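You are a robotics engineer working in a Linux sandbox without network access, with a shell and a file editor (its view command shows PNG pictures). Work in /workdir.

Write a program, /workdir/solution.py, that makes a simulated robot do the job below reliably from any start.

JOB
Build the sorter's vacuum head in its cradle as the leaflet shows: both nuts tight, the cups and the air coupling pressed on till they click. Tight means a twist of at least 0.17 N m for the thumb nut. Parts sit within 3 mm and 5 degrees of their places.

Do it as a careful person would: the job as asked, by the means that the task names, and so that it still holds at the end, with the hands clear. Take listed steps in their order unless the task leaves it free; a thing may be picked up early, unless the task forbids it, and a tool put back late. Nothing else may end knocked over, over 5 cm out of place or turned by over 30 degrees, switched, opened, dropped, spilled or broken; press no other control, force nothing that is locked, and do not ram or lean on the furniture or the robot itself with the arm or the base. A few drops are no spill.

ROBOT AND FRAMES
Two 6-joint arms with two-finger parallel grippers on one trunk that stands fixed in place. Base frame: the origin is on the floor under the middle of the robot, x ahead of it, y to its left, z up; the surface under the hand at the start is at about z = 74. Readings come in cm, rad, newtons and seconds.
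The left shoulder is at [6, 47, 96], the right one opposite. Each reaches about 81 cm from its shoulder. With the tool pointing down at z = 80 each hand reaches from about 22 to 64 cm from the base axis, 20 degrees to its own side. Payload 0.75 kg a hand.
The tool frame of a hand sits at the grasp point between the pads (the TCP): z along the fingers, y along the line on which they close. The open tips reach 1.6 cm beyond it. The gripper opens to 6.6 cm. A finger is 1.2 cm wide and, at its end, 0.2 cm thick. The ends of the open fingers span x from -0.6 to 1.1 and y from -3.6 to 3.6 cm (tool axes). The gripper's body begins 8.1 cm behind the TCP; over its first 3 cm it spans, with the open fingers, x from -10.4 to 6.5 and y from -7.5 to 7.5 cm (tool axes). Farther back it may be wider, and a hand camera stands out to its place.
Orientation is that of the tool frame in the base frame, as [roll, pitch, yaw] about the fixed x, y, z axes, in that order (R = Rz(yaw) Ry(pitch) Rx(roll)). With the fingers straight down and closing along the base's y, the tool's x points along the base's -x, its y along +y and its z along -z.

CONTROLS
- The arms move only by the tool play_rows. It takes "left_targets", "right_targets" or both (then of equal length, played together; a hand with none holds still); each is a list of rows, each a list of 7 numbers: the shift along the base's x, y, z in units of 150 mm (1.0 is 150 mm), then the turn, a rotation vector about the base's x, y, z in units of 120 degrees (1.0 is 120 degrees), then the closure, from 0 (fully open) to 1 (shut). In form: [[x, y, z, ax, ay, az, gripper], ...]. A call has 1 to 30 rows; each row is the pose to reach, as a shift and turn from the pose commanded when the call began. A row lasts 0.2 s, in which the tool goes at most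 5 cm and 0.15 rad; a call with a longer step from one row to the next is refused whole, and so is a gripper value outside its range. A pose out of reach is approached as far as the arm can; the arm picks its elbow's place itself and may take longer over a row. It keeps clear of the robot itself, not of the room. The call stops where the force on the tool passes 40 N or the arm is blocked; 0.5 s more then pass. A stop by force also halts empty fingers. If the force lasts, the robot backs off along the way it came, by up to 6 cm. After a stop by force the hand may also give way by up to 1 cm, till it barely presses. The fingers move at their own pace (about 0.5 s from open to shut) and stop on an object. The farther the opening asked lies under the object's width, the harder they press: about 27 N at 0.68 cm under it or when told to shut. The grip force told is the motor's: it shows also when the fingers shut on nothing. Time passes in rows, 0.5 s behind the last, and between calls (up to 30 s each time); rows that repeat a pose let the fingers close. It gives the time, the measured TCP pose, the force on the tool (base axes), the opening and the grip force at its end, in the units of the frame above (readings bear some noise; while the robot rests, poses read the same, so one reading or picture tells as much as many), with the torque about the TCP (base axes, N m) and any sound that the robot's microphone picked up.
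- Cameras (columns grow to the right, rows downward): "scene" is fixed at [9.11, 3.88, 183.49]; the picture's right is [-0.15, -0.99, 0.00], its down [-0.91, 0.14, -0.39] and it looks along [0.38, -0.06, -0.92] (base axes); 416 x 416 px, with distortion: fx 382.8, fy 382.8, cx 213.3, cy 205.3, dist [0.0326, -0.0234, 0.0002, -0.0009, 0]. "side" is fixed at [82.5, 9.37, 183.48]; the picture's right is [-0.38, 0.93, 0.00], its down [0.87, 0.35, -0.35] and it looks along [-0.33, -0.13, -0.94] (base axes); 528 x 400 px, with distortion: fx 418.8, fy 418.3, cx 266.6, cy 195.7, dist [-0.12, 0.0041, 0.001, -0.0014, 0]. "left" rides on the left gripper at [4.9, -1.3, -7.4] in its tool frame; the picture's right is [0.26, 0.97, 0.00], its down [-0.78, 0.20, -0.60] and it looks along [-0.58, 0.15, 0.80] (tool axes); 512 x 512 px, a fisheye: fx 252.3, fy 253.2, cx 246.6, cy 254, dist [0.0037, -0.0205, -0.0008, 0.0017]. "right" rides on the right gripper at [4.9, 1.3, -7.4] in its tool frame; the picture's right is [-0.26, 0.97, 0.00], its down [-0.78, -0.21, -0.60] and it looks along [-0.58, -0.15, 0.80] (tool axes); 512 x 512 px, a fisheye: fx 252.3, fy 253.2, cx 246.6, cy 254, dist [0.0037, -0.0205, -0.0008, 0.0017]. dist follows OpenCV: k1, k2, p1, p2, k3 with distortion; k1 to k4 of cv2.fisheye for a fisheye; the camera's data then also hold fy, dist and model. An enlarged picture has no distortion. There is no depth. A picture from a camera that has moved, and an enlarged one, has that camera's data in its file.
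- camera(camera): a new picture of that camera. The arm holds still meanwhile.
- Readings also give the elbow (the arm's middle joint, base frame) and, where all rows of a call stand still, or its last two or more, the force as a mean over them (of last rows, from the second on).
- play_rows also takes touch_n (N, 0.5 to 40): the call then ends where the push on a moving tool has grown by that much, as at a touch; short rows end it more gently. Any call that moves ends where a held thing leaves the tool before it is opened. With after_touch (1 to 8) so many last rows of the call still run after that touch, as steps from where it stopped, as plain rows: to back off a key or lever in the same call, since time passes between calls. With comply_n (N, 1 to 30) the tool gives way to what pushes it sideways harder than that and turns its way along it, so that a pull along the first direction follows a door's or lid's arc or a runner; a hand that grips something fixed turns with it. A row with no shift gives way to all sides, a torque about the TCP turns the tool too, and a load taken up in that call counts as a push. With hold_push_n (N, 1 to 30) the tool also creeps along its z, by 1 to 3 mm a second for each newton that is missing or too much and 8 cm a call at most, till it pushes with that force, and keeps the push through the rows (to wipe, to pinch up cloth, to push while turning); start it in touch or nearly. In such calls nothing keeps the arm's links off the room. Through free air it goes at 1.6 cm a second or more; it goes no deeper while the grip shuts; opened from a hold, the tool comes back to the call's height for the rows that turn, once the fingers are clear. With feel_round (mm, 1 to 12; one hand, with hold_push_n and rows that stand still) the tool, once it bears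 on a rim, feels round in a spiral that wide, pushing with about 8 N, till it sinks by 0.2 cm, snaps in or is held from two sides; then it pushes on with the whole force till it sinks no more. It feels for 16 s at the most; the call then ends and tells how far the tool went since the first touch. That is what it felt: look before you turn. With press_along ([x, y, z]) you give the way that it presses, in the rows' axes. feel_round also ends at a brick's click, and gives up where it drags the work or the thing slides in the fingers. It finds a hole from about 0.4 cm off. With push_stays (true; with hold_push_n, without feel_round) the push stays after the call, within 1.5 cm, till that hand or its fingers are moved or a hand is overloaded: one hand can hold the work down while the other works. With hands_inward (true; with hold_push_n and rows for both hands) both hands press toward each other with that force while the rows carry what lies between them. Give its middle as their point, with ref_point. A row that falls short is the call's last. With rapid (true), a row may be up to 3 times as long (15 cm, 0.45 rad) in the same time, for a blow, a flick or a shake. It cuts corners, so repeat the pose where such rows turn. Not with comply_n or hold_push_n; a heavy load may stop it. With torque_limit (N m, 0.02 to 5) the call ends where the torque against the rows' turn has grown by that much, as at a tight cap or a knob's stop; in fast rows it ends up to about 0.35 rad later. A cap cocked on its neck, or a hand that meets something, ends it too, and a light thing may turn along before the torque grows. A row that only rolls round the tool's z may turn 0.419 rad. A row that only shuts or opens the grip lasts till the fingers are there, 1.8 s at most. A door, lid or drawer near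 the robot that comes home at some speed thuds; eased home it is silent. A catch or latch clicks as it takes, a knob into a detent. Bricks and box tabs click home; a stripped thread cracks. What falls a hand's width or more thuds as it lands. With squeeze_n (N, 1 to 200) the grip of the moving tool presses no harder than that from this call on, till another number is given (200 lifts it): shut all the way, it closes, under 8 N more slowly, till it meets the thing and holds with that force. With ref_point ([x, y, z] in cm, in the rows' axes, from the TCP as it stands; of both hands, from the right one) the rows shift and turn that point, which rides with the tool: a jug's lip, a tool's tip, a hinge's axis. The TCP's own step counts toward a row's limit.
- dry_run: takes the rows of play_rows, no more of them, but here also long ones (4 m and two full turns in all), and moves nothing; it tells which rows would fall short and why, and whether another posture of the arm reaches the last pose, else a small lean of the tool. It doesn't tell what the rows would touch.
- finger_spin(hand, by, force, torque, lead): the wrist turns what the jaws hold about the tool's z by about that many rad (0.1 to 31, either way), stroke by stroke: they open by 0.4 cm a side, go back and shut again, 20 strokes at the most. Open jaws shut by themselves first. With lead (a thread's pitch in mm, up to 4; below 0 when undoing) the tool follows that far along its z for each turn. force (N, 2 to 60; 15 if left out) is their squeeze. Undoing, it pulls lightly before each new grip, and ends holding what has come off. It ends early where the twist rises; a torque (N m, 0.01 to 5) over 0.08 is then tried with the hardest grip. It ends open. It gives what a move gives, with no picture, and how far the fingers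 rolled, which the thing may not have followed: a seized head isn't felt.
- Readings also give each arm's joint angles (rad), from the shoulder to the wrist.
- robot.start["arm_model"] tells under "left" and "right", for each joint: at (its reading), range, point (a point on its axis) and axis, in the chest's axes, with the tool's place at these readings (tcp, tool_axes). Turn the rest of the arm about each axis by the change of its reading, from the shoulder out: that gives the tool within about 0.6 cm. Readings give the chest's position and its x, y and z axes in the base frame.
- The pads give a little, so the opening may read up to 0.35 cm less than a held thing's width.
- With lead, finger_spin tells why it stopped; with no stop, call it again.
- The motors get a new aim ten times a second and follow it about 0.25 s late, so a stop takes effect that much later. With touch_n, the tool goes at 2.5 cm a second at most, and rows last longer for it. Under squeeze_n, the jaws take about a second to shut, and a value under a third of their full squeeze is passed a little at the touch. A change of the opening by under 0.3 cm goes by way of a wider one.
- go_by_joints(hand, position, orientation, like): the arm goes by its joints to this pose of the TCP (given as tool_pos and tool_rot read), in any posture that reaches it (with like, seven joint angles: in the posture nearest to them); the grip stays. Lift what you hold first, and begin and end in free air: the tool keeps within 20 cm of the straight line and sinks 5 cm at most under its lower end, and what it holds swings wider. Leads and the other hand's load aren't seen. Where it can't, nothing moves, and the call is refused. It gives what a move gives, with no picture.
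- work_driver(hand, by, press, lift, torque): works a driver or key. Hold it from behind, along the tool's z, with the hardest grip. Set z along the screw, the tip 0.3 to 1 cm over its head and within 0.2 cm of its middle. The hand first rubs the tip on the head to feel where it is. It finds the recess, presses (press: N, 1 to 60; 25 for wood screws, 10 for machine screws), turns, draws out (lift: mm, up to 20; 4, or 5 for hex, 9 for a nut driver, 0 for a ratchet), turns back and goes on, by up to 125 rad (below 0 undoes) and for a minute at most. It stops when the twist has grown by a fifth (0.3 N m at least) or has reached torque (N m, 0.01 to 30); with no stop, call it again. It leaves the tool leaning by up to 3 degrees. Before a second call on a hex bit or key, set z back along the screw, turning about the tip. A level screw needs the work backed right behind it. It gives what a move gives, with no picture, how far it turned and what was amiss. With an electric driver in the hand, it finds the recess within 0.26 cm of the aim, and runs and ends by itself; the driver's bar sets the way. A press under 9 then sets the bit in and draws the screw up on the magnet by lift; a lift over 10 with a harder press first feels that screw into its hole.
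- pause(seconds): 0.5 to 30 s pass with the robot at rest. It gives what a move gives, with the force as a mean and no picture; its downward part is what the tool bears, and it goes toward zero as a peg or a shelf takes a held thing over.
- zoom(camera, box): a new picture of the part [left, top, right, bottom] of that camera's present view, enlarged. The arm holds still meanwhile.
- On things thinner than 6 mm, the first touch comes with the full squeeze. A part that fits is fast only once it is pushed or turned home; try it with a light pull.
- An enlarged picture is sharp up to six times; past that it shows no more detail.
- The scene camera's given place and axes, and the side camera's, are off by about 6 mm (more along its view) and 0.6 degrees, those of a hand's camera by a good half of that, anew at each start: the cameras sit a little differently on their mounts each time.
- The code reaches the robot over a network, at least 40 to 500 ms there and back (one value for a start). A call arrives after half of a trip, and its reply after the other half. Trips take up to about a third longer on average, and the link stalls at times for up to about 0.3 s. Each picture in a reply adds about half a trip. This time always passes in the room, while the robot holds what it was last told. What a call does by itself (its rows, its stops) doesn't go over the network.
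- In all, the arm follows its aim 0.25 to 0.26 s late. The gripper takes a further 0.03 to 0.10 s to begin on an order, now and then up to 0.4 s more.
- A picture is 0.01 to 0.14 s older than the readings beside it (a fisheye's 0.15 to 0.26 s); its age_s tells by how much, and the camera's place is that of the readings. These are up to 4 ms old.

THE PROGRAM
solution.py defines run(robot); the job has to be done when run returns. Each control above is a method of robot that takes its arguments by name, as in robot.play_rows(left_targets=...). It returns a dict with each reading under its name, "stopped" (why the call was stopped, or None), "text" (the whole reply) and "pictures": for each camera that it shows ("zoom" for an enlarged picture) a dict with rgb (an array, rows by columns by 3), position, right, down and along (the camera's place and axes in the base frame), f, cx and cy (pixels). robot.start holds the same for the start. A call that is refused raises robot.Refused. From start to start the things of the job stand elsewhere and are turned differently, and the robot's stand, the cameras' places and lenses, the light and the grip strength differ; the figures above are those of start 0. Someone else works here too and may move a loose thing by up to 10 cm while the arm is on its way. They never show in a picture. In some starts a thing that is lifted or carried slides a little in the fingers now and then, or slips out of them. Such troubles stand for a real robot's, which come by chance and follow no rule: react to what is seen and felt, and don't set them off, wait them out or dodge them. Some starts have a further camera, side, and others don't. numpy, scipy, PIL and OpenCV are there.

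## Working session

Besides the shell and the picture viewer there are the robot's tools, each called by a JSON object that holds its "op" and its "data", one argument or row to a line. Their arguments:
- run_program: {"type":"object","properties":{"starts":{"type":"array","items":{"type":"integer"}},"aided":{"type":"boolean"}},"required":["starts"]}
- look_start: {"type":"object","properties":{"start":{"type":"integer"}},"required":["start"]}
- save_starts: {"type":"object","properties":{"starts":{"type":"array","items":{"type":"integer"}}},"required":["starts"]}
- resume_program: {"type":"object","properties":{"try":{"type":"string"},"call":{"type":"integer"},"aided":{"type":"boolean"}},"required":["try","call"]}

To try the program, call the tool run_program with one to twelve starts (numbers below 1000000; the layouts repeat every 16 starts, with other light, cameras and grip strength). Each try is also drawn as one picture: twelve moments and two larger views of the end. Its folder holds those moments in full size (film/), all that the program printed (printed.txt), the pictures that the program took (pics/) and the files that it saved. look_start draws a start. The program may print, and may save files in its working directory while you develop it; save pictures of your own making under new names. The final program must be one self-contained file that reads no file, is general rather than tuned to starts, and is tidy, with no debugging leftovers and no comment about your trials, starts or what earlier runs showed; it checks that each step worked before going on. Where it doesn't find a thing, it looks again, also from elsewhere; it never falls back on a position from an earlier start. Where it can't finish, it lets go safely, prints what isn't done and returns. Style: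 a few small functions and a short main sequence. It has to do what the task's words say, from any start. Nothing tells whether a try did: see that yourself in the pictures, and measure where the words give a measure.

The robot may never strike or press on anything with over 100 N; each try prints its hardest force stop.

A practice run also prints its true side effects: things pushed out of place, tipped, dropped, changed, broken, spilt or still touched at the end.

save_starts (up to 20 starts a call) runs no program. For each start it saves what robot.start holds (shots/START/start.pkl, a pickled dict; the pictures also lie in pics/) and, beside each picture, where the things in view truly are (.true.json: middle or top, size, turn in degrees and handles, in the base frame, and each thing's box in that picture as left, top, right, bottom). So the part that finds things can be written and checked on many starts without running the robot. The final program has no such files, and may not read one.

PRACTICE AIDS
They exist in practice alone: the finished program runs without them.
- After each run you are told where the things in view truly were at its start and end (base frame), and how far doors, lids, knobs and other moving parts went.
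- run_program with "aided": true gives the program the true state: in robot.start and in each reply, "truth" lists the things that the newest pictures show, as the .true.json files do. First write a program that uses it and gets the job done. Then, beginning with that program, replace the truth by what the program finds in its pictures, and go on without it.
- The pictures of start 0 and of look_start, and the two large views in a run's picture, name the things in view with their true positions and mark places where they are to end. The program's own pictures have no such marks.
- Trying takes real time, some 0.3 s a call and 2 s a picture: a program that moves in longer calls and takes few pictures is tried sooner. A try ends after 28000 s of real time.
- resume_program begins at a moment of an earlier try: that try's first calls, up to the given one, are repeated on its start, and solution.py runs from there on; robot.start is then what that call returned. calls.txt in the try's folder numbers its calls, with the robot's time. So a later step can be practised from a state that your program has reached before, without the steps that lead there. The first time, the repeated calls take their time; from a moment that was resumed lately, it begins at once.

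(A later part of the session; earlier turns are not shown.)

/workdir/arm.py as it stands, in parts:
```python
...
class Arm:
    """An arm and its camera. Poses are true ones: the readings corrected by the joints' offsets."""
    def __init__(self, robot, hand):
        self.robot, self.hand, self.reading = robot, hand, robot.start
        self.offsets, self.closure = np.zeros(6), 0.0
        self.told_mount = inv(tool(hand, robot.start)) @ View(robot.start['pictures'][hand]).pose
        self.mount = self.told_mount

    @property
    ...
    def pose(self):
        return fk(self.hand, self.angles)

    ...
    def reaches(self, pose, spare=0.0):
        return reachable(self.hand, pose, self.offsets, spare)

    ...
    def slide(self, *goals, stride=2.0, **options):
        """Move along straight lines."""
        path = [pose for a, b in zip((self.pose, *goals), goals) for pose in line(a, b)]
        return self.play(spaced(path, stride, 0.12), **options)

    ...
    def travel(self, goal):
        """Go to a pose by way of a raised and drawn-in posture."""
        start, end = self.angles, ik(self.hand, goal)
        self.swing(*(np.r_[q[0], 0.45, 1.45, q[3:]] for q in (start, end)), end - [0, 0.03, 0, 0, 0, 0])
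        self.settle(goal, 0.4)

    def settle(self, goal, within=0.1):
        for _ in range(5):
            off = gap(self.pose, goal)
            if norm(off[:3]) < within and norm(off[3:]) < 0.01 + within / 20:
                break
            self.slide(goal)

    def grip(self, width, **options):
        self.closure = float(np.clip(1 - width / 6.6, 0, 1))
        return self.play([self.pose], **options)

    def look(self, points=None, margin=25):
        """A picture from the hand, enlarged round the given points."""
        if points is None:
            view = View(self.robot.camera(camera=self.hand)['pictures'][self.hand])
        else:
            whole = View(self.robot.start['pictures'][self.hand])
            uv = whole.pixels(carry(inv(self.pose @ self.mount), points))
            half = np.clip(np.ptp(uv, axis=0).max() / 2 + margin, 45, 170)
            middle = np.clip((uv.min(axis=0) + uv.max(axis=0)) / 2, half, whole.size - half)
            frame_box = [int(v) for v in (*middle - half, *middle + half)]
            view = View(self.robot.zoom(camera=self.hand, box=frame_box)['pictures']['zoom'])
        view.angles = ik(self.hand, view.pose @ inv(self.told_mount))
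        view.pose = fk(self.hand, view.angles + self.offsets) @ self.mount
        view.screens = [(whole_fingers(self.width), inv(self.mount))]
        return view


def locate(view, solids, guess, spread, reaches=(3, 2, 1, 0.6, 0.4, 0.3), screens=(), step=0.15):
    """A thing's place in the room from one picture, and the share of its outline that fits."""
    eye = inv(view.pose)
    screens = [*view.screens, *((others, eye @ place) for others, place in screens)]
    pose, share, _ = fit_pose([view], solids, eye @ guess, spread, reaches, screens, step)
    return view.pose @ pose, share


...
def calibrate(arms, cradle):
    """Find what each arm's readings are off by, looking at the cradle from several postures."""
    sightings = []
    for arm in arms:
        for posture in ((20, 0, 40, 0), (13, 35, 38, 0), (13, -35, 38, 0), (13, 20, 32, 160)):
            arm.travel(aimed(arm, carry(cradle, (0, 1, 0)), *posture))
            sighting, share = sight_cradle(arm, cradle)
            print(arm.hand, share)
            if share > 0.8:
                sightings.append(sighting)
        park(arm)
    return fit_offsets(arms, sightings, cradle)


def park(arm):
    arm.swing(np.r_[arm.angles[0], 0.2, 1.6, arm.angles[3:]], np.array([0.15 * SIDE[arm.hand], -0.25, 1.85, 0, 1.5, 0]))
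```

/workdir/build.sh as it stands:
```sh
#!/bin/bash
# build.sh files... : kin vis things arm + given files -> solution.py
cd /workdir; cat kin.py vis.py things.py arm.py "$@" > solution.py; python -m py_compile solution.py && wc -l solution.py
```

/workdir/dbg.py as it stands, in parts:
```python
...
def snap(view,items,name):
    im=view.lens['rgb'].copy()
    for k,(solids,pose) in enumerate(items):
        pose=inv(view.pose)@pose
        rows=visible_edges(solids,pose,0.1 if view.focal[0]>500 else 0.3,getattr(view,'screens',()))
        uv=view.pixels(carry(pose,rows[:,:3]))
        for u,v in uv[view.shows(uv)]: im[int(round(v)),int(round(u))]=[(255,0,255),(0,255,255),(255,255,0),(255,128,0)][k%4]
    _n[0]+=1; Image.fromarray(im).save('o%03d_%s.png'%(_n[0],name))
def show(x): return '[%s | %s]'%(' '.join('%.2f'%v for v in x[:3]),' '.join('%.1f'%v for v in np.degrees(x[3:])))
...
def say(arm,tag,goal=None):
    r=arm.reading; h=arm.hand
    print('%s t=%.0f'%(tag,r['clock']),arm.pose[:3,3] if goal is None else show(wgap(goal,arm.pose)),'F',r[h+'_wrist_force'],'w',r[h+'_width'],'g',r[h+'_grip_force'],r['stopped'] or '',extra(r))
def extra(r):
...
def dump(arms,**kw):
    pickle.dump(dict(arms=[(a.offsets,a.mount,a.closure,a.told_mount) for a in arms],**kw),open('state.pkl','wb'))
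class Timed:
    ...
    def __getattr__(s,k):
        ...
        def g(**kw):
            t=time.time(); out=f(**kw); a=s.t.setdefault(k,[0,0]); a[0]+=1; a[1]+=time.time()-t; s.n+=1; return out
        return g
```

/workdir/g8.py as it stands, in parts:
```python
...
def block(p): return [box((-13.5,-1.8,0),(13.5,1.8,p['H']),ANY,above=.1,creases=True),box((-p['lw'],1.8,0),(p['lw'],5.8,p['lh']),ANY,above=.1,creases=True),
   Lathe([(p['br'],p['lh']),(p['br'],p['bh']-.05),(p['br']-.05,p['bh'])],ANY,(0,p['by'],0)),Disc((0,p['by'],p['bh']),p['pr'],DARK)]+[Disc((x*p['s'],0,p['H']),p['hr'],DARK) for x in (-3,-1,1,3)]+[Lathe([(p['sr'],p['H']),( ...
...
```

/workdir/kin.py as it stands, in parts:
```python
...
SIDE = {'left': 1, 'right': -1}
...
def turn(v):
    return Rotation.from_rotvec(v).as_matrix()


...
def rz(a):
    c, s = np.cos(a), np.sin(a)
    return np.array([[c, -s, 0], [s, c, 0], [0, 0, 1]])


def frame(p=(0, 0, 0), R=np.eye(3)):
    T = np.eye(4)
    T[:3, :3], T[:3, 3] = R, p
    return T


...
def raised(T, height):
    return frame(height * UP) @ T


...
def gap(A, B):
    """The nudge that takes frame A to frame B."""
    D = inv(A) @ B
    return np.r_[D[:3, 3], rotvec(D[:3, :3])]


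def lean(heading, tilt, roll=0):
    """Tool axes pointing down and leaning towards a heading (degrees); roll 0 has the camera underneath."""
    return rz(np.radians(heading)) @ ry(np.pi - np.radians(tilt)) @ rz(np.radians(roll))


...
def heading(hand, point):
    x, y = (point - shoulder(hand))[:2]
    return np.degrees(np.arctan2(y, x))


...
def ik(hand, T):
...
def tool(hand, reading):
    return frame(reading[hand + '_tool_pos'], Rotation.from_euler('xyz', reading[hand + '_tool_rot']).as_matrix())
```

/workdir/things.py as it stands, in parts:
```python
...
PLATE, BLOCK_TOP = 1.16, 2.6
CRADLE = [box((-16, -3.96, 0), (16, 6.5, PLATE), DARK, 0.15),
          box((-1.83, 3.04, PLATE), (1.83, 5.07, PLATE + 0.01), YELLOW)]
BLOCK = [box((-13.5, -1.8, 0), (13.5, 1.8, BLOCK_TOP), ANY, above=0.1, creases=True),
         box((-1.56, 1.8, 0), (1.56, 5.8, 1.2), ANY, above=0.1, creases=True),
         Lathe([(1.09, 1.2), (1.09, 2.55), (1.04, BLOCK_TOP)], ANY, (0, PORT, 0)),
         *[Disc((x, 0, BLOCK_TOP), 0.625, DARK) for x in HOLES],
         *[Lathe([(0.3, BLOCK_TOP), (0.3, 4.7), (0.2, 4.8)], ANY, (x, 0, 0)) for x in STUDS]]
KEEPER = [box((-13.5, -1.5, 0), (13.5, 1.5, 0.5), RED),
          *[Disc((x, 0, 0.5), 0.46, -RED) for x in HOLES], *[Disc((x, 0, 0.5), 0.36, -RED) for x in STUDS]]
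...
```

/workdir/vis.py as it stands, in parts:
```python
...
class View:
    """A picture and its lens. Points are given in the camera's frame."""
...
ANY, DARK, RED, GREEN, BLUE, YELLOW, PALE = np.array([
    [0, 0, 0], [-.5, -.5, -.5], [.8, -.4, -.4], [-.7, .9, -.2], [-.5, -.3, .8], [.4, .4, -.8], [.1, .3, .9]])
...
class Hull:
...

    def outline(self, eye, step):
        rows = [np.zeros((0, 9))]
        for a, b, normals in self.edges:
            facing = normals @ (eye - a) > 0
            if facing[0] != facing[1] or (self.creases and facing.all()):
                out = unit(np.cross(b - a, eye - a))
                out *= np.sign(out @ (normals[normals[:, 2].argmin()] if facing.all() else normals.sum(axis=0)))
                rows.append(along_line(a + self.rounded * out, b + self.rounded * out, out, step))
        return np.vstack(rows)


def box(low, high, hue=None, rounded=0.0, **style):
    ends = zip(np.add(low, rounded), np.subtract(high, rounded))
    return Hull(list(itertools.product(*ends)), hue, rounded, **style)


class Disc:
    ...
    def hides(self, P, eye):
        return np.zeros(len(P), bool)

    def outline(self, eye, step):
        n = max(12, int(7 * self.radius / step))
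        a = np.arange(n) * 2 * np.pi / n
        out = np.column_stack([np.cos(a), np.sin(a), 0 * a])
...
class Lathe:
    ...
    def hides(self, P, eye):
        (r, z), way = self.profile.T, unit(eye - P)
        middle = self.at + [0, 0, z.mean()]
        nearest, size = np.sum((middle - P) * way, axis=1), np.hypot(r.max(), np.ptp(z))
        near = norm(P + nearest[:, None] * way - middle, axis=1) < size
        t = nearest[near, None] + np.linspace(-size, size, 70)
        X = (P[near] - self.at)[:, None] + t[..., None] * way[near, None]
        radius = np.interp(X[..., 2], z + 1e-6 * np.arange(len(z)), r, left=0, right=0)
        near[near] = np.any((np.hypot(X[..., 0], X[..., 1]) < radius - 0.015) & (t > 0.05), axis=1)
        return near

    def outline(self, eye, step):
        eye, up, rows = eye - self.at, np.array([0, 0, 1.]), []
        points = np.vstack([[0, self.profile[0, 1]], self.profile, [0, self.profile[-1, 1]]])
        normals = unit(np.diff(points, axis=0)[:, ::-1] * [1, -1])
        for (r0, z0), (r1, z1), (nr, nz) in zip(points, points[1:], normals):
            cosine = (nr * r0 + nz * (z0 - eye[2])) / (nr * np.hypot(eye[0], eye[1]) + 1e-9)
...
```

View /workdir/pics/a.png

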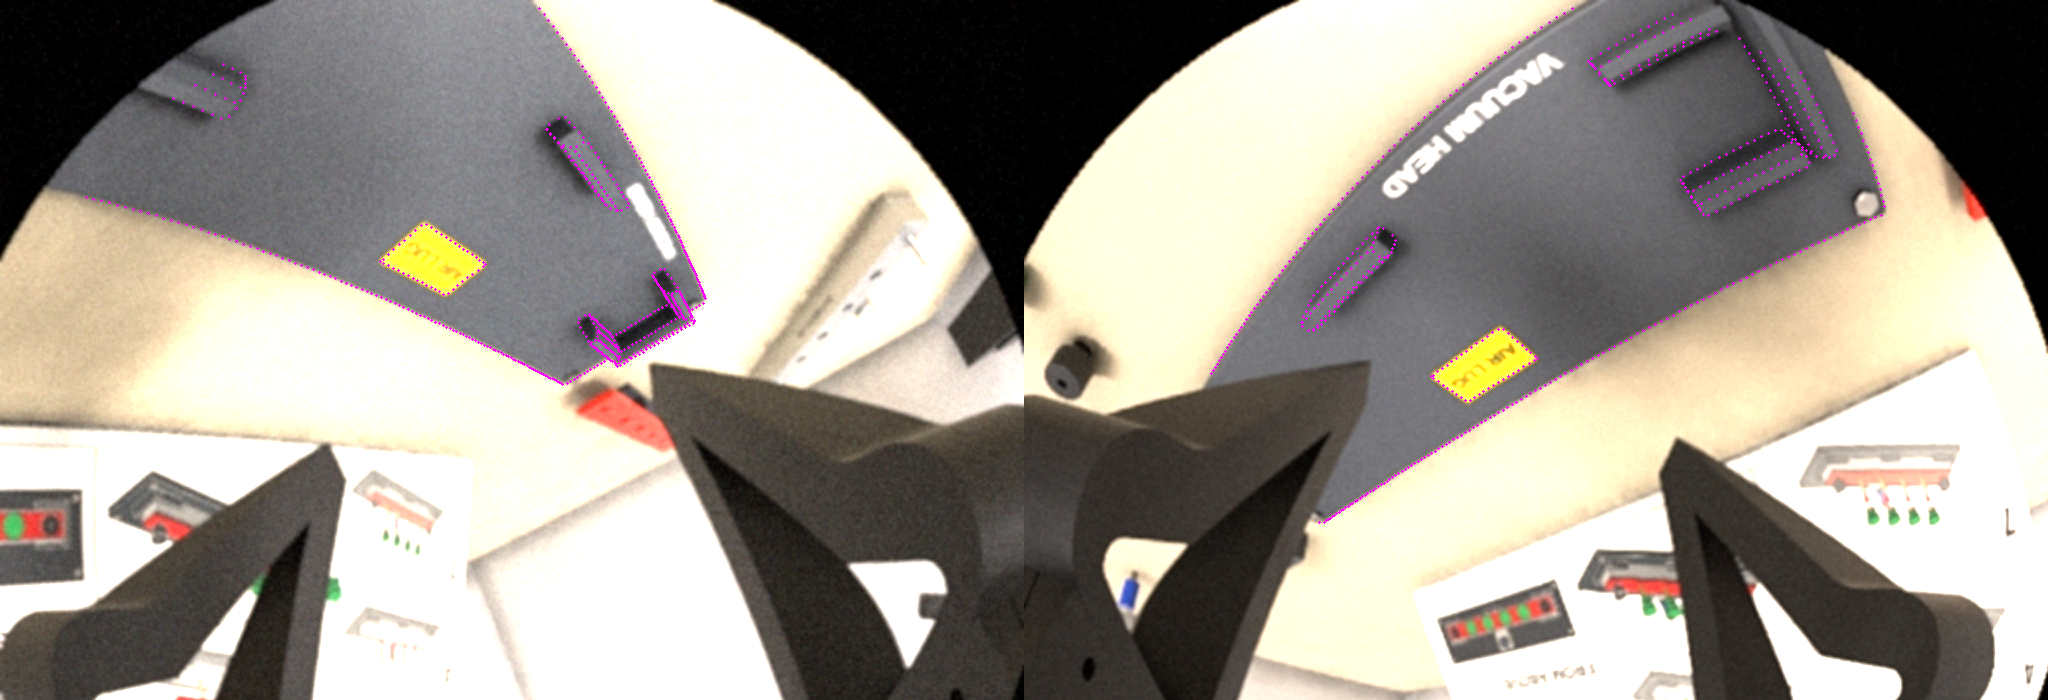

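```bash
cd /workdir && python - <<'E'
s=open('vis.py').read()
s=s.replace('''    def outline(self, eye, step):
        rows = [np.zeros((0, 9))]
''','''    def distance(self, P):
        return np.max(P @ self.faces[:, :3].T + self.faces[:, 3], axis=1) - self.rounded

    def outline(self, eye, step):
        rows = [np.zeros((0, 9))]
''')
s=s.replace('''        return np.zeros(len(P), bool)
''','''        return np.zeros(len(P), bool)

    def distance(self, P):
        return np.full(len(P), np.inf)
''')
s=s.replace('''        return near

''','''        return near

    def distance(self, P):
        (r, z), (x, y, height) = self.profile.T, (P - self.at).T
        return np.maximum(np.hypot(x, y) - r.max(), np.maximum(height - z[-1], z[0] - height))

''')
open('vis.py','w').write(s)
s=open('things.py').read()
s=s.replace('''          box((-1.83, 3.04, PLATE), (1.83, 5.07, PLATE + 0.01), YELLOW)]
''','''          box((-1.83, 3.04, PLATE), (1.83, 5.07, PLATE + 0.01), YELLOW),
          *[box((x - half, y - across, PLATE), (x + half, y + across, PLATE + 1.42)) for x, y, half, across in (
              (0, -2.25, 1.9, 0.35), (-13.97, 0, 0.33, 2.6), (13.97, 0, 0.33, 2.6),
              *((x, y, 1.8, 0.35) for x in (-11.5, 11.5) for y in (-2.25, 2.25)))]]
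''')
s+='''

def hand_points(width):
    """Points all over the hand, in the tool frame: the fingers, the body and the cameras on it."""
    def sheet(a, b, c, d, count):
        u, v = (t.reshape(-1, 1) for t in np.meshgrid(np.linspace(0, 1, count[0]), np.linspace(0, 1, count[1])))
        return (1 - v) * ((1 - u) * a + u * b) + v * ((1 - u) * c + u * d)

    finger = np.vstack([sheet((-0.15, 0, 1.61), (0.84, 0, 1.61), (-2.9, 0.5, -5.5), (2.1, 0.5, -5.5), (5, 15)),
                        sheet((-0.15, 0.17, 1.61), (0.84, 0.17, 1.61), (-2.9, 3.2, -5.5), (2.1, 3.2, -5.5), (5, 15)),
                        sheet((2.9, 0.3, -4), (2.9, 3.2, -4), (3.2, 0.3, -5.3), (3.2, 3.2, -5.3), (4, 2))]) + [0, width / 2, 0]
    return np.vstack([finger, finger * [1, -1, 1],
                      sheet((-3, -7.5, -8.1), (-3, 7.5, -8.1), (3, -7.5, -8.1), (3, 7.5, -8.1), (12, 5)),
                      sheet((4, -2.6, -6.8), (4, 2.6, -6.8), (6.6, -2.6, -8.3), (6.6, 2.6, -8.3), (5, 4)),
                      sheet((-10.4, -2.1, -9.4), (-10.4, 2.1, -9.4), (-6.2, -2.1, -11.3), (-6.2, 2.1, -11.3), (4, 4))])


PINCH = np.array([0.33, 0, 1.05])
'''
open('things.py','w').write(s)
s=open('arm.py').read()
s=s.replace('''        self.told_mount = inv(tool(hand, robot.start)) @ View(robot.start['pictures'][hand]).pose
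        self.mount = self.told_mount
''','''        self.lens = View(robot.start['pictures'][hand])
        self.mount = self.told_mount = inv(tool(hand, robot.start)) @ self.lens.pose
''').replace("            whole = View(self.robot.start['pictures'][self.hand])\n","").replace('whole.pixels','self.lens.pixels').replace('whole.size','self.lens.size')
s=s.replace("            print(arm.hand, share)\n","")
open('arm.py','w').write(s)
E
cat >> dbg.py <<'E'
def save(robot,arms,**kw):
    d=[{k:(v if k!='lens' else {**v.lens,'rgb':np.zeros((512,512,3),np.uint8)}) for k,v in a.__dict__.items() if k not in('robot',)} for a in arms]
    for a in d: a['reading']={k:v for k,v in a['reading'].items() if k not in('pictures','truth')}
    pickle.dump(dict(arms=d,**kw),open('state%04d.pkl'%robot.n,'wb')); print('== saved at call',robot.n)
def restore(robot,path):
    S=pickle.load(open(path,'rb')); arms=[]; robot.n=int(path[-8:-4])
    for d in S.pop('arms'):
        a=Arm.__new__(Arm); a.__dict__.update(d); a.robot=robot; a.lens=View(a.lens); arms.append(a)
    return arms,S
E
cat > x2.py <<'E'
def gripped(at, R):
    return frame(at, R) @ frame(-PINCH)
def run(robot):
    robot=Timed(robot); robot.n=39
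    S=pickle.load(open('/workdir/runs/008_start0/state.pkl','rb')); cradle=S['cradle']; s0=pickle.load(open('/workdir/shots/0/start.pkl','rb'))
    st=robot.start; robot.start=s0
    arms=left,right=[Arm(robot,h) for h in SIDE]
    for a,d in zip(arms,S['arms']): a.offsets,a.mount=d[:2]; a.reading=st
    R=rz(np.radians(-159)); block=frame(np.array([41.1,28.8,74])-2*R[:,1],R)
    grasp=gripped((-0.6,0,2.2),lean(0,40,180))
    T=block@grasp; print(np.degrees(ik('left',T)))
    left.travel(raised(T,5)); say(left,'hover',raised(T,5))
    v=left.look(); block,sh=locate(v,BLOCK,block,[1,1,.1,.005,.005,.05]); print(sh,block[:3,3]); snap(v,[(BLOCK,block)],'block')
    T=block@grasp
    left.grip(4.5); left.slide(raised(T,2)); left.settle(raised(T,2)); left.slide(T,stride=1); left.settle(T); say(left,'down',T)
    left.grip(0); say(left,'shut',T)
    held=inv(grasp)
    left.slide(raised(T,7)); say(left,'up',raised(T,7))
    v=left.look(); b2,sh=locate(v,BLOCK,left.pose@held,[1,1,1,.1,.3,.1],(6,4,3,2,1,.5)); print(sh,show(gap(held,inv(left.pose)@b2))); snap(v,[(BLOCK,b2)],'held')
    held=inv(left.pose)@b2
    seat=raised(cradle,PLATE)
    for r in range(0,15):
        goal=seat@frame((0,-1.8,0),turn([np.radians(r),0,0]))@frame((0,1.8,0))
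        if left.reaches(goal@inv(held)) and left.reaches(raised(goal@inv(held),3)): break
    print('roll',r)
    G=goal@inv(held)
    left.slide(frame((-3,0,6))@G,raised(G,3),stride=3); left.settle(raised(G,2.2)); say(left,'over',raised(G,2.2))
    v=left.look(); b2,sh=locate(v,BLOCK,left.pose@held,[1,1,1,.1,.3,.1]); print(sh,show(gap(held,inv(left.pose)@b2))); held=inv(left.pose)@b2
    c2,sh=locate(v,CRADLE,cradle,[.3,.3,.2,.004,.004,.01],screens=[(BLOCK,b2)]); print(sh,show(gap(cradle,c2))); snap(v,[(BLOCK,b2),(CRADLE,c2)],'over')
    G=c2@inv(cradle)@goal@inv(held)
    left.settle(raised(G,1.8)); say(left,'over',raised(G,1.8))
    for z in (.8,0,0):
        left.slide(raised(G,z),stride=.7); say(left,'down',raised(G,z))
    v=left.look(); b2,sh=locate(v,BLOCK,left.pose@held,[1,1,1,.1,.3,.1]); print(sh,show(gap(seat,b2))); snap(v,[(BLOCK,b2)],'in')
    left.grip(4.5); say(left,'open',G)
    left.slide(raised(G,6)); say(left,'up',G)
    v=left.look(); b2,sh=locate(v,BLOCK,seat,[1,1,1,.1,.1,.1]); print(sh,show(gap(seat,b2)))
    c2,sh=locate(v,CRADLE,cradle,[.3,.3,.2,.004,.004,.01],screens=[(BLOCK,b2)]); print(sh,show(gap(c2,b2))); snap(v,[(BLOCK,b2),(CRADLE,c2)],'in')
    save(robot,arms,cradle=cradle,block=b2)
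    # keeper: off-centre hold
    keeper=frame((63,33,75.6),rz(-np.pi/2)); grasp=gripped((-7.5,0,.3),lean(0,30,180)); T=keeper@grasp
    left.travel(raised(T,5)); v=left.look(); keeper,sh=locate(v,KEEPER,keeper,[1,1,.2,.005,.005,.05]); print(sh,keeper[:3,3]); snap(v,[(KEEPER,keeper)],'keeper')
    T=keeper@grasp; left.grip(4.2); left.slide(raised(T,2)); left.settle(raised(T,2)); left.slide(T,stride=1); left.settle(T); say(left,'down',T)
    left.grip(0); say(left,'shut',T); held=inv(grasp)
    for z in (2.5,3.5):
        left.slide(raised(T,z),stride=1); say(left,'up',raised(T,z))
        v=left.look(); b2,sh=locate(v,KEEPER,left.pose@held,[1,1,1,.1,.3,.1],(8,6,4,3,2,1,.5)); print(sh,show(gap(held,inv(left.pose)@b2)),show(gap(keeper,b2))); snap(v,[(KEEPER,b2)],'held')
E
./build.sh dbg.py x2.py
```

```text
650 solution.py
```

{"op": "resume_program", "data": {
  "try": "runs/008_start0",
  "call": 39,
  "aided": true
}}

```text
start 0: the program ran to its end; ended at 147 s after 53 calls; force stops 0; side effects: vac keeper is still touched; picture: runs/009_start0/film.png
truly, at the start (base frame, cm): manifold block middle [41.1, 28.8, 76.4], turned -159.0 degrees; brass stem middle [63.0, -23.0, 77.3], turned -90.0 degrees; brass stem middle [63.0, -27.5, 77.3], turned -90.0 degrees; brass stem middle [63.0, -32.0, 77.3], turned -90.0 degrees; brass stem middle [63.0, -36.5, 77.3], turned -90.0 degrees; keeper plate middle [63.0, 33.0, 75.8], turned -90.0 degrees; suction cup middle [48.9, -31.8, 75.3], turned -180.0 degrees; suction cup middle [42.6, -8.8, 75.3], turned -57.0 degrees; suction cup middle [68.4, -46.1, 75.3], turned 12.0 degrees; suction cup middle [57.4, -23.7, 75.3], turned 107.0 degrees; thumb nut middle [72.1, -34.2, 75.1], turned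 6.0 degrees; thumb nut middle [50.8, 10.0, 75.1], turned 170.0 degrees; air coupling middle [43.0, -30.0, 76.1], turned 42.0 degrees
truly, at the end (base frame, cm): manifold block middle [59.0, -0.1, 77.6], turned -90.0 degrees; brass stem middle [63.0, -23.0, 77.3], turned -90.0 degrees; brass stem middle [63.0, -27.5, 77.3], turned -90.0 degrees; brass stem middle [63.0, -32.0, 77.3], turned -90.0 degrees; brass stem middle [63.0, -36.5, 77.3], turned -90.0 degrees; keeper plate middle [63.1, 32.9, 79.5], turned -90.0 degrees; suction cup middle [48.9, -31.8, 75.3], turned -180.0 degrees; suction cup middle [42.6, -8.8, 75.3], turned -57.0 degrees; suction cup middle [68.4, -46.1, 75.3], turned 12.0 degrees; suction cup middle [57.4, -23.7, 75.3], turned 107.0 degrees; thumb nut middle [72.1, -34.2, 75.1], turned 6.0 degrees; thumb nut middle [50.8, 10.0, 75.1], turned 170.0 degrees; air coupling middle [43.0, -30.0, 76.1], turned 42.0 degrees
[-13.17  48.09  82.49 -21.26  84.58 -25.37]
hover t=87 [-0.10 0.12 -0.16 | -0.1 0.5 -0.0] F [-6.2, 1.8, 1.6] w 6.6 g 0.1  
0.9096385542168675 [40.68 30.9  73.94]
down t=98 [-0.07 -0.03 -0.05 | -0.1 -0.0 -0.1] F [-7.1, 1.3, 2.9] w 4.5 g 0.1  
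shut t=99 [-0.06 -0.02 -0.06 | 0.0 0.0 -0.2] F [-5.5, 1.5, 3.9] w 3.57 g 27.0  
up t=101 [-0.24 0.23 -1.52 | 0.6 1.5 -0.1] F [3.6, -1.6, -8.4] w 3.57 g 26.7  
0.8680981595092024 [-0.05 0.00 0.09 | -0.4 -0.1 0.1]
roll 6
over t=110 [-0.03 0.11 -0.66 | 0.2 0.3 -0.0] F [20.4, -11.8, -12.0] w 3.57 g 27.2  
0.8300153139356815 [-0.01 -0.03 -0.04 | -0.4 0.2 0.1]
0.9625850340136054 [-0.07 0.04 -0.01 | -0.0 -0.0 -0.1]
over t=116 [-0.21 0.11 -0.49 | 0.3 0.7 0.1] F [13.4, -8.6, -15.4] w 3.57 g 27.3  
down t=118 [0.18 -0.11 1.15 | -0.4 -0.7 -0.2] F [10.4, -6.2, -11.5] w 3.57 g 26.8  
down t=119 [0.18 -0.15 1.43 | -1.0 -1.0 -0.1] F [1.4, -1.0, -9.1] w 3.57 g 27.0  
down t=121 [0.25 -0.12 1.56 | -0.7 -1.2 0.0] F [-0.5, 0.6, -3.7] w 3.57 g 26.6  
0.8532110091743119 [0.08 0.37 1.75 | 7.2 -0.8 -0.2]
open t=122 [0.31 -0.17 1.67 | -1.0 -1.0 0.3] F [-4.0, 2.5, -1.3] w 4.47 g 0.0  
up t=124 [0.04 0.01 5.08 | 0.0 0.5 0.4] F [0.7, -0.9, -4.0] w 4.47 g 0.0  
0.984 [-0.04 0.09 0.08 | 0.2 0.1 -0.2]
0.9624060150375939 [0.04 0.01 1.22 | 0.2 0.1 -0.1]
== saved at call 74
0.8909853249475891 [63.27 33.15 75.51]
down t=142 [0.03 0.06 0.05 | 0.0 -0.1 -0.0] F [-12.4, -2.1, 2.4] w 4.17 g 0.1  
shut t=143 [0.04 0.06 0.05 | 0.0 -0.1 -0.0] F [-11.5, -1.2, 1.8] w 2.92 g 27.0  
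up t=145 [-0.34 0.03 -1.79 | -0.1 1.6 0.2] F [6.1, 0.4, -5.1] w 2.92 g 27.0  
0.941717791411043 [0.05 -0.03 -0.07 | 0.5 -0.7 -0.4] [0.03 -0.37 0.66 | -1.1 -0.7 -0.1]
up t=147 [0.11 -0.01 0.12 | -0.2 0.3 0.1] F [15.5, 1.5, -3.6] w 2.92 g 26.7  
0.9353846153846154 [0.04 -0.04 -0.07 | 0.4 -0.5 -0.4] [0.05 0.08 3.58 | 0.1 -0.7 -0.3]
```

```bash
cd /workdir && python - <<'E'
s=open('dbg.py').read()
s=s.replace("s.n+=1; return out","s.n+=1\n            s.log.append((s.n,k,kw,{a:b for a,b in out.items() if a not in('pictures','truth')})); return out").replace("s.n=0","s.n=0; s.log=[]")
s=s.replace("'F',r[h+'_wrist_force']","'q',np.degrees(ik(h,tool(h,r)))[1:3].round(1),'F',r[h+'_wrist_force']")
s+='''def finish(robot): pickle.dump(robot.log,open('calls.pkl','wb'))
'''
open('dbg.py','w').write(s)
E
cat > x3.py <<'E'
def run(robot):
    robot=Timed(robot)
    arms,S=restore(robot,'/workdir/runs/009_start0/state0074.pkl'); left,right=arms
    park(left)
    for p,t in (((66,-47,86),0),((66,-12,86),32)):
        p=np.array(p,float); T=frame(p,lean(heading('right',p),t,0)); right.travel(T); say(right,'start',T)
        for i in range(1,8):
            print('  plan',np.degrees(ik('right',raised(T,-i*1.))-right.offsets)[1:3].round(1), robot.dry_run(right_targets=right.rows([raised(T,-i*1.)]))['text'][:150].replace('\n',' '))
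            right.slide(raised(T,-i*1.)); say(right,'down',raised(T,-i*1.))
        right.slide(T); say(right,'up',T); right.slide(T); say(right,'up',T)
    finish(robot)
E
./build.sh dbg.py x3.py
```

```text
616 solution.py
```

{"op": "resume_program", "data": {
  "try": "runs/009_start0",
  "call": 74
}}

```text
start 0: the program ran to its end; ended at 166 s after 40 calls; force stops 0; side effects: none; picture: runs/010_start0/film.png
truly, at the start (base frame, cm): manifold block middle [41.1, 28.8, 76.4], turned -159.0 degrees; brass stem middle [63.0, -23.0, 77.3], turned -90.0 degrees; brass stem middle [63.0, -27.5, 77.3], turned -90.0 degrees; brass stem middle [63.0, -32.0, 77.3], turned -90.0 degrees; brass stem middle [63.0, -36.5, 77.3], turned -90.0 degrees; keeper plate middle [63.0, 33.0, 75.8], turned -90.0 degrees; suction cup middle [48.9, -31.8, 75.3], turned -180.0 degrees; suction cup middle [42.6, -8.8, 75.3], turned -57.0 degrees; suction cup middle [68.4, -46.1, 75.3], turned 12.0 degrees; suction cup middle [57.4, -23.7, 75.3], turned 107.0 degrees; thumb nut middle [72.1, -34.2, 75.1], turned 6.0 degrees; thumb nut middle [50.8, 10.0, 75.1], turned 170.0 degrees; air coupling middle [43.0, -30.0, 76.1], turned 42.0 degrees
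truly, at the end (base frame, cm): manifold block middle [59.0, -0.1, 77.6], turned -90.0 degrees; brass stem middle [63.0, -23.0, 77.3], turned -90.0 degrees; brass stem middle [63.0, -27.5, 77.3], turned -90.0 degrees; brass stem middle [63.0, -32.0, 77.3], turned -90.0 degrees; brass stem middle [63.0, -36.5, 77.3], turned -90.0 degrees; keeper plate middle [63.0, 33.0, 75.8], turned -90.0 degrees; suction cup middle [48.9, -31.8, 75.3], turned -180.0 degrees; suction cup middle [42.6, -8.8, 75.3], turned -57.0 degrees; suction cup middle [68.4, -46.1, 75.3], turned 12.0 degrees; suction cup middle [57.4, -23.7, 75.3], turned 107.0 degrees; thumb nut middle [72.1, -34.2, 75.1], turned 6.0 degrees; thumb nut middle [50.8, 10.0, 75.1], turned 170.0 degrees; air coupling middle [43.0, -30.0, 76.1], turned 42.0 degrees; leaflet middle [84.3, 0.7, 87.3], turned -81.0 degrees
-0.1, 1.6] w 6.6 g 0.0  right hand out of reach, approached as far as the arm can: row 2 (row 2: joint 2 at its end (1 is at the shoulder); short by 0.6 cm and 0.0 rad)
  plan [67.7 20.3] every row is in reach
down t=138 [-0.50 0.05 -1.70 | -0.0 1.6 0.3] q [68.  22.9] F [14.8, -0.1, -1.9] w 6.6 g 0.1  
  plan [67.5 22.6] every row is in reach
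down t=140 [0.03 -0.00 -0.15 | -0.3 0.1 -0.1] q [68.4 21.2] F [11.4, -0.1, -2.6] w 6.6 g 0.0  
  plan [67.6 24.3] every row is in reach
down t=141 [0.19 -0.01 0.44 | -0.2 -0.3 -0.1] q [68.3 22.2] F [8.5, 0.5, -1.5] w 6.6 g 0.0  
  plan [68.  25.5] every row is in reach
down t=142 [-0.24 -0.03 -0.36 | 0.3 -0.0 -0.1] q [66.5 29.1] F [16.9, -0.1, -2.9] w 6.6 g 0.2  
  plan [68.5 26.3] every row is in reach
down t=143 [0.35 -0.13 1.52 | 0.0 -1.3 0.1] q [66.9 26.6] F [-12.9, -0.2, 1.4] w 6.6 g 0.1  
up t=145 [-0.30 -0.12 -2.40 | -0.1 0.8 0.1] q [67.7 19.1] F [0.2, -0.1, -3.4] w 6.6 g 0.0  right hand out of reach, approached as far as the arm can: row 4 (row 4: joint 2 at its end (1 is at the shoulder); short by 0.8 cm and 0.0 rad)
up t=146 [-0.25 -0.13 -1.59 | -0.0 0.4 0.1] q [67.5 18. ] F [7.7, -0.3, -2.8] w 6.6 g 0.2  right hand out of reach, approached as far as the arm can: row 2 (row 2: the arm is stretched; short by 1.3 cm and 0.0 rad)
start t=154 [-0.07 0.05 0.04 | 0.0 0.1 0.2] q [60.1 35.4] F [-12.3, -6.7, -0.1] w 6.6 g 0.0  
  plan [60.7 36.2] every row is in reach
down t=156 [0.04 0.13 0.51 | 0.2 -0.3 0.1] q [60.5 35.9] F [0.7, 0.8, 2.3] w 6.6 g 0.1  
  plan [61.3 37. ] every row is in reach
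down t=157 [0.01 0.14 0.17 | 0.2 -0.1 -0.4] q [61.3 36.7] F [0.2, 0.3, 3.1] w 6.6 g 0.0  
  plan [61.9 37.6] every row is in reach
down t=158 [-0.06 -0.00 -0.16 | 0.1 0.3 0.2] q [62.1 37.6] F [-1.0, -0.5, 2.6] w 6.6 g 0.1  
  plan [62.7 38.1] every row is in reach
down t=159 [-0.05 -0.06 -0.28 | -0.2 0.4 0.2] q [63.  37.8] F [-5.3, -3.3, 1.8] w 6.6 g 0.1  
  plan [63.5 38.5] every row is in reach
down t=161 [0.12 -0.04 0.18 | 0.1 -0.1 -0.2] q [63.5 38. ] F [1.1, 0.4, 2.5] w 6.6 g 0.0  
  plan [64.3 38.7] every row is in reach
down t=162 [0.02 -0.16 0.09 | 0.0 -0.4 -0.2] q [63.7 40. ] F [1.9, 1.4, 1.9] w 6.6 g 0.0  
  plan [65.3 38.7] every row is in reach
down t=163 [-0.24 -0.19 -0.54 | -0.4 0.4 0.1] q [65.2 39.7] F [-11.0, -5.5, 1.7] w 6.6 g 0.1  
up t=165 [-0.30 0.15 -2.54 | -1.0 1.9 0.4] q [63.4 33. ] F [2.3, 1.0, -4.1] w 6.6 g 0.1  
up t=166 [0.07 0.26 0.45 | 0.0 -0.3 -0.1] q [60.6 33.7] F [11.4, 7.8, -1.5] w 6.6 g 0.0
```

```bash
cd /workdir; tail -3 runs/009_start0/calls.txt; sed -n 72,76p runs/009_start0/calls.txt
```

```text
90 145.0 s camera
91 146.9 s play_rows
92 147.0 s camera
72 122.3 s play_rows
73 123.8 s play_rows
74 124.0 s camera
75 128.7 s play_rows
76 130.2 s play_rows
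```

```bash
cd /workdir && cat > t5.py <<'E'
exec(open('dev.py').read())
L=pickle.load(open('runs/010_start0/calls.pkl','rb'))
h='right'; cmd=None
for n,k,kw,r in L:
    if k!='play_rows' or 'right_targets' not in kw: continue
    row=np.array(kw['right_targets'][-1]); T=tool(h,r)
    if cmd is None or 'out of reach' in r['text']: cmd=T.copy(); prev=ik(h,cmd); pq=prev; print('reset'); continue
    cmd=frame(cmd[:3,3]+15*row[:3],turn(row[3:6]*np.radians(120))@cmd[:3,:3]); qc=ik(h,cmd); q=ik(h,T)
    print(n,'dcmd',np.degrees(qc-prev).round(2),'dq',np.degrees(q-pq).round(2),'err',np.degrees(q-qc).round(2)); prev=qc; pq=q
m=pickle.load(open('runs/007_start0/moves.pkl','rb'))
prev=None
for x in m[60:100]:
    h=x['h']; q=ik(h,tool(h,x['read']))
    if prev is not None: print(h[0],'dcmd',np.degrees(x['cmd']-prev).round(0),'err',np.degrees(q-x['cmd']).round(2))
    prev=x['cmd']
E
python t5.py
```

```text
reset
reset
80 dcmd [ 0.11  4.25 -6.22 -0.19  2.73 -0.46] dq [ 0.17  1.72 -1.34 -0.03  0.31 -0.63] err [ 0.06 -2.53  4.88  0.15 -2.43 -0.17]
reset
84 dcmd [-0.07 -1.17  5.34 -0.16 -3.93  0.16] dq [-0.01 -0.86  7.97 -0.2  -5.29 -0.06] err [ 0.06  0.31  2.63 -0.04 -1.35 -0.22]
86 dcmd [-0.06 -0.23 -0.85  0.04 -0.5   0.22] dq [ 0.02  0.34 -1.75 -0.21 -0.04  0.42] err [ 0.14  0.89  1.73 -0.29 -0.89 -0.02]
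88 dcmd [-0.09 -1.19  4.    0.26 -2.96 -0.21] dq [-0.02 -0.1   1.    0.02 -1.35 -0.02] err [ 0.21  1.98 -1.28 -0.53  0.71  0.17]
90 dcmd [-0.07 -0.37  3.48  0.24 -2.79 -0.21] dq [-0.19 -1.72  6.86  0.5  -4.84 -0.24] err [ 0.09  0.63  2.11 -0.26 -1.34  0.14]
92 dcmd [ 0.12  2.02 -2.82 -0.27  0.8   0.04] dq [-0.02  0.38 -2.43 -0.23  0.72 -0.22] err [-0.04 -1.01  2.49 -0.22 -1.42 -0.12]
reset
reset
95 dcmd [ 30.37  -9.01  17.24   0.04 -42.39   0.26] dq [ 30.18  -8.61  14.59  -0.03 -40.8    0.2 ] err [-0.19  0.4  -2.65 -0.08  1.59 -0.06]
96 dcmd [ 0.19  1.67  1.98  0.09 -1.28  0.06] dq [ 0.04  0.54  3.44  0.02 -2.13  0.06] err [-0.34 -0.73 -1.2  -0.15  0.73 -0.06]
97 dcmd [ 0.15  0.82 -0.85  0.06  0.58  0.  ] dq [ 0.11  0.59  0.58  0.18 -0.47 -0.23] err [-0.37 -0.96  0.23 -0.02 -0.32 -0.29]
98 dcmd [ 0.03  0.16 -1.3  -0.13  0.99  0.23] dq [ 0.06  0.07 -1.21  0.03  1.03  0.05] err [-0.34 -1.05  0.32  0.13 -0.28 -0.47]
100 dcmd [-0.03  0.66  0.7  -0.16 -1.4   0.19] dq [ 0.03  0.35  0.47 -0.06 -1.22  0.06] err [-0.28 -1.36  0.09  0.23 -0.1  -0.6 ]
102 dcmd [-0.06  0.97  0.87 -0.1  -1.47  0.13] dq [ 0.08  0.83  0.87 -0.29 -1.53  0.73] err [-0.15 -1.5   0.09  0.04 -0.16  0.  ]
104 dcmd [-0.13  0.76  0.68  0.17 -1.25 -0.59] dq [-0.2   0.79  0.86  0.58 -1.24 -0.95] err [-0.21 -1.47  0.27  0.45 -0.15 -0.36]
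106 dcmd [ 0.06  0.66  0.39 -0.39 -1.26  0.36] dq [ 0.01  0.96  0.19 -0.24 -0.93  0.05] err [-0.26 -1.17  0.07  0.6   0.19 -0.66]
108 dcmd [ 0.05  0.49  0.57 -0.16 -1.5   0.31] dq [-0.01  0.5   0.26 -0.23 -1.33  0.5 ] err [-0.32 -1.16 -0.24  0.53  0.35 -0.47]
110 dcmd [ 0.06  0.92  0.42  0.07 -1.2  -0.19] dq [ 0.01  0.12  1.98 -0.31 -2.34  0.13] err [-0.37 -1.95  1.32  0.15 -0.79 -0.14]
112 dcmd [ 0.05  1.76 -1.56  0.39  0.17 -0.34] dq [ 0.03  1.56 -0.3   0.29 -0.28 -0.45] err [-0.39 -2.16  2.58  0.05 -1.24 -0.25]
113 dcmd [ 0.01 -5.28 -3.82  0.11  8.5   0.09] dq [ 0.2  -1.77 -6.68  0.34  9.96 -0.13] err [-0.21  1.36 -0.28  0.28  0.22 -0.48]
114 dcmd [-0.18 -2.95  1.7  -0.25 -0.86  0.25] dq [ 0.05 -2.83  0.68 -0.55 -0.21  0.61] err [ 0.02  1.48 -1.31 -0.02  0.86 -0.12]
l dcmd [ 1. -7. -5. -8.  4. 92.] err [ 0.11  1.72 -1.43 -2.07  2.98  1.71]
l dcmd [ 1.  7. -5. -8.  4. 92.] err [-0.39  0.59 -2.11  1.11  4.04 -1.19]
l dcmd [0. 0. 0. 0. 0. 0.] err [-0.38  0.61 -2.14  0.96  4.03 -0.81]
l dcmd [ 10. -15.  17.   5.  -9. -44.] err [ 0.05  2.2  -2.99 -1.32  4.18  1.57]
l dcmd [ 10.  -2.  17.   5.  -9. -44.] err [ 0.15  0.62 -1.45 -3.41  3.16  3.45]
l dcmd [0. 0. 0. 0. 0. 0.] err [ 0.18  0.59 -1.42 -3.44  3.14  3.5 ]
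l dcmd [ -8.  -4. -10.  -5.  17.  31.] err [ 0.25  1.76 -1.97 -1.3   3.68  1.26]
l dcmd [ -8.  10. -10.  -5.  17.  31.] err [ 0.01  0.61 -1.96 -0.1   3.62  0.06]
l dcmd [0. 0. 0. 0. 0. 0.] err [-0.02  0.7  -2.14 -0.08  3.83  0.03]
l dcmd [  18.   -6.   -1.   -2.   11. -108.] err [ 0.34  1.33 -1.07 -1.08  1.38  1.04]
l dcmd [  4.  -2.  -0.  -1.   3. -26.] err [ 0.26  1.03 -0.79 -0.88  0.74  0.77]
l dcmd [ 42. -32.  37.  -0.  -6.  12.] err [ 0.55 -0.22 -1.16 -1.15  1.75  1.07]
r dcmd [ -7.  30. -41.  -2.  -5.  -0.] err [-0.12 -0.17  0.88  0.55 -0.24 -0.39]
r dcmd [ 30.  43. -41.  -2.  -5.   6.] err [-0.19 -0.31  1.54  0.32 -0.61 -0.19]
r dcmd [0. 0. 0. 0. 0. 0.] err [-0.16 -0.27  1.46  0.13 -0.6  -0.18]
r dcmd [ -9. -12.   9.   4.  -1.  -6.] err [-0.12  2.24 -0.49  0.14 -0.17 -0.05]
r dcmd [-9.  2.  9.  4. -1. -6.] err [-0.19  0.24  1.29  0.19 -0.85 -0.01]
r dcmd [0. 0. 0. 0. 0. 0.] err [-0.21  0.24  1.38  0.33 -0.93 -0.12]
r dcmd [  2. -15.  16. -16. -17.  11.] err [-0.35  1.87 -0.15  0.99 -0.09 -1.15]
r dcmd [  2.  -1.  16. -16. -17.  11.] err [-0.45  1.51  0.23  1.07 -0.76 -1.14]
r dcmd [0. 0. 0. 0. 0. 0.] err [-0.42  1.48  0.28  0.88 -0.77 -1.04]
r dcmd [  2.  -3.  -7.  31.  -0. -40.] err [-0.52  1.34  1.08  2.18 -0.26 -2.4 ]
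r dcmd [  2.  11.  -7.  31.  -0. -40.] err [-0.23  0.12  0.9   1.64  0.29 -1.89]
r dcmd [0. 0. 0. 0. 0. 0.] err [-0.24  0.15  0.86  1.92  0.17 -1.86]
r dcmd [ -1.  -1. -17. -18.  29.  51.] err [ 0.04  1.63  0.88  0.34 -0.67 -0.21]
r dcmd [ -1.  12. -17. -18.  29.  51.] err [ 0.12 -0.15  1.02 -0.16 -0.79 -0.  ]
r dcmd [0. 0. 0. 0. 0. 0.] err [ 0.05 -0.09  0.88 -0.15 -0.71 -0.08]
r dcmd [  5. -13.  15. -19. -15.  20.] err [ 0.1   1.54 -0.13  0.    0.4   0.05]
r dcmd [  5.   1.  15. -19. -15.  20.] err [-0.07  0.3   0.44 -0.31  0.18  0.21]
r dcmd [0. 0. 0. 0. 0. 0.] err [-0.05  0.31  0.47 -0.47  0.19  0.25]
r dcmd [ -9.  -4.  -5.  23.   5. -52.] err [ 0.03  1.58  1.07 -0.24 -0.78  0.33]
r dcmd [ -9.   9.  -5.  23.   5. -52.] err [-0.18  0.05  0.39  0.49  0.14 -0.04]
r dcmd [0. 0. 0. 0. 0. 0.] err [-0.17  0.07  0.38  0.49  0.13 -0.03]
r dcmd [ 2. -7. -1. -4.  5. 21.] err [-0.39  2.25 -0.46  0.6  -0.05 -0.36]
r dcmd [ 2.  7. -1. -4.  5. 21.] err [-0.26 -0.57  0.65  0.09 -0.59 -0.29]
r dcmd [0. 0. 0. 0. 0. 0.] err [-0.26 -0.55  0.69  0.06 -0.58 -0.27]
r dcmd [ 10.  -7.   3. -14. -11.  18.] err [-0.34  1.22  0.63  0.26 -0.35 -0.45]
r dcmd [ 10.   6.   3. -14. -11.  18.] err [-0.1  -0.06 -0.26  0.11  0.19 -0.61]
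r dcmd [0. 0. 0. 0. 0. 0.] err [-0.09 -0.01 -0.28  0.03  0.24 -0.58]
```

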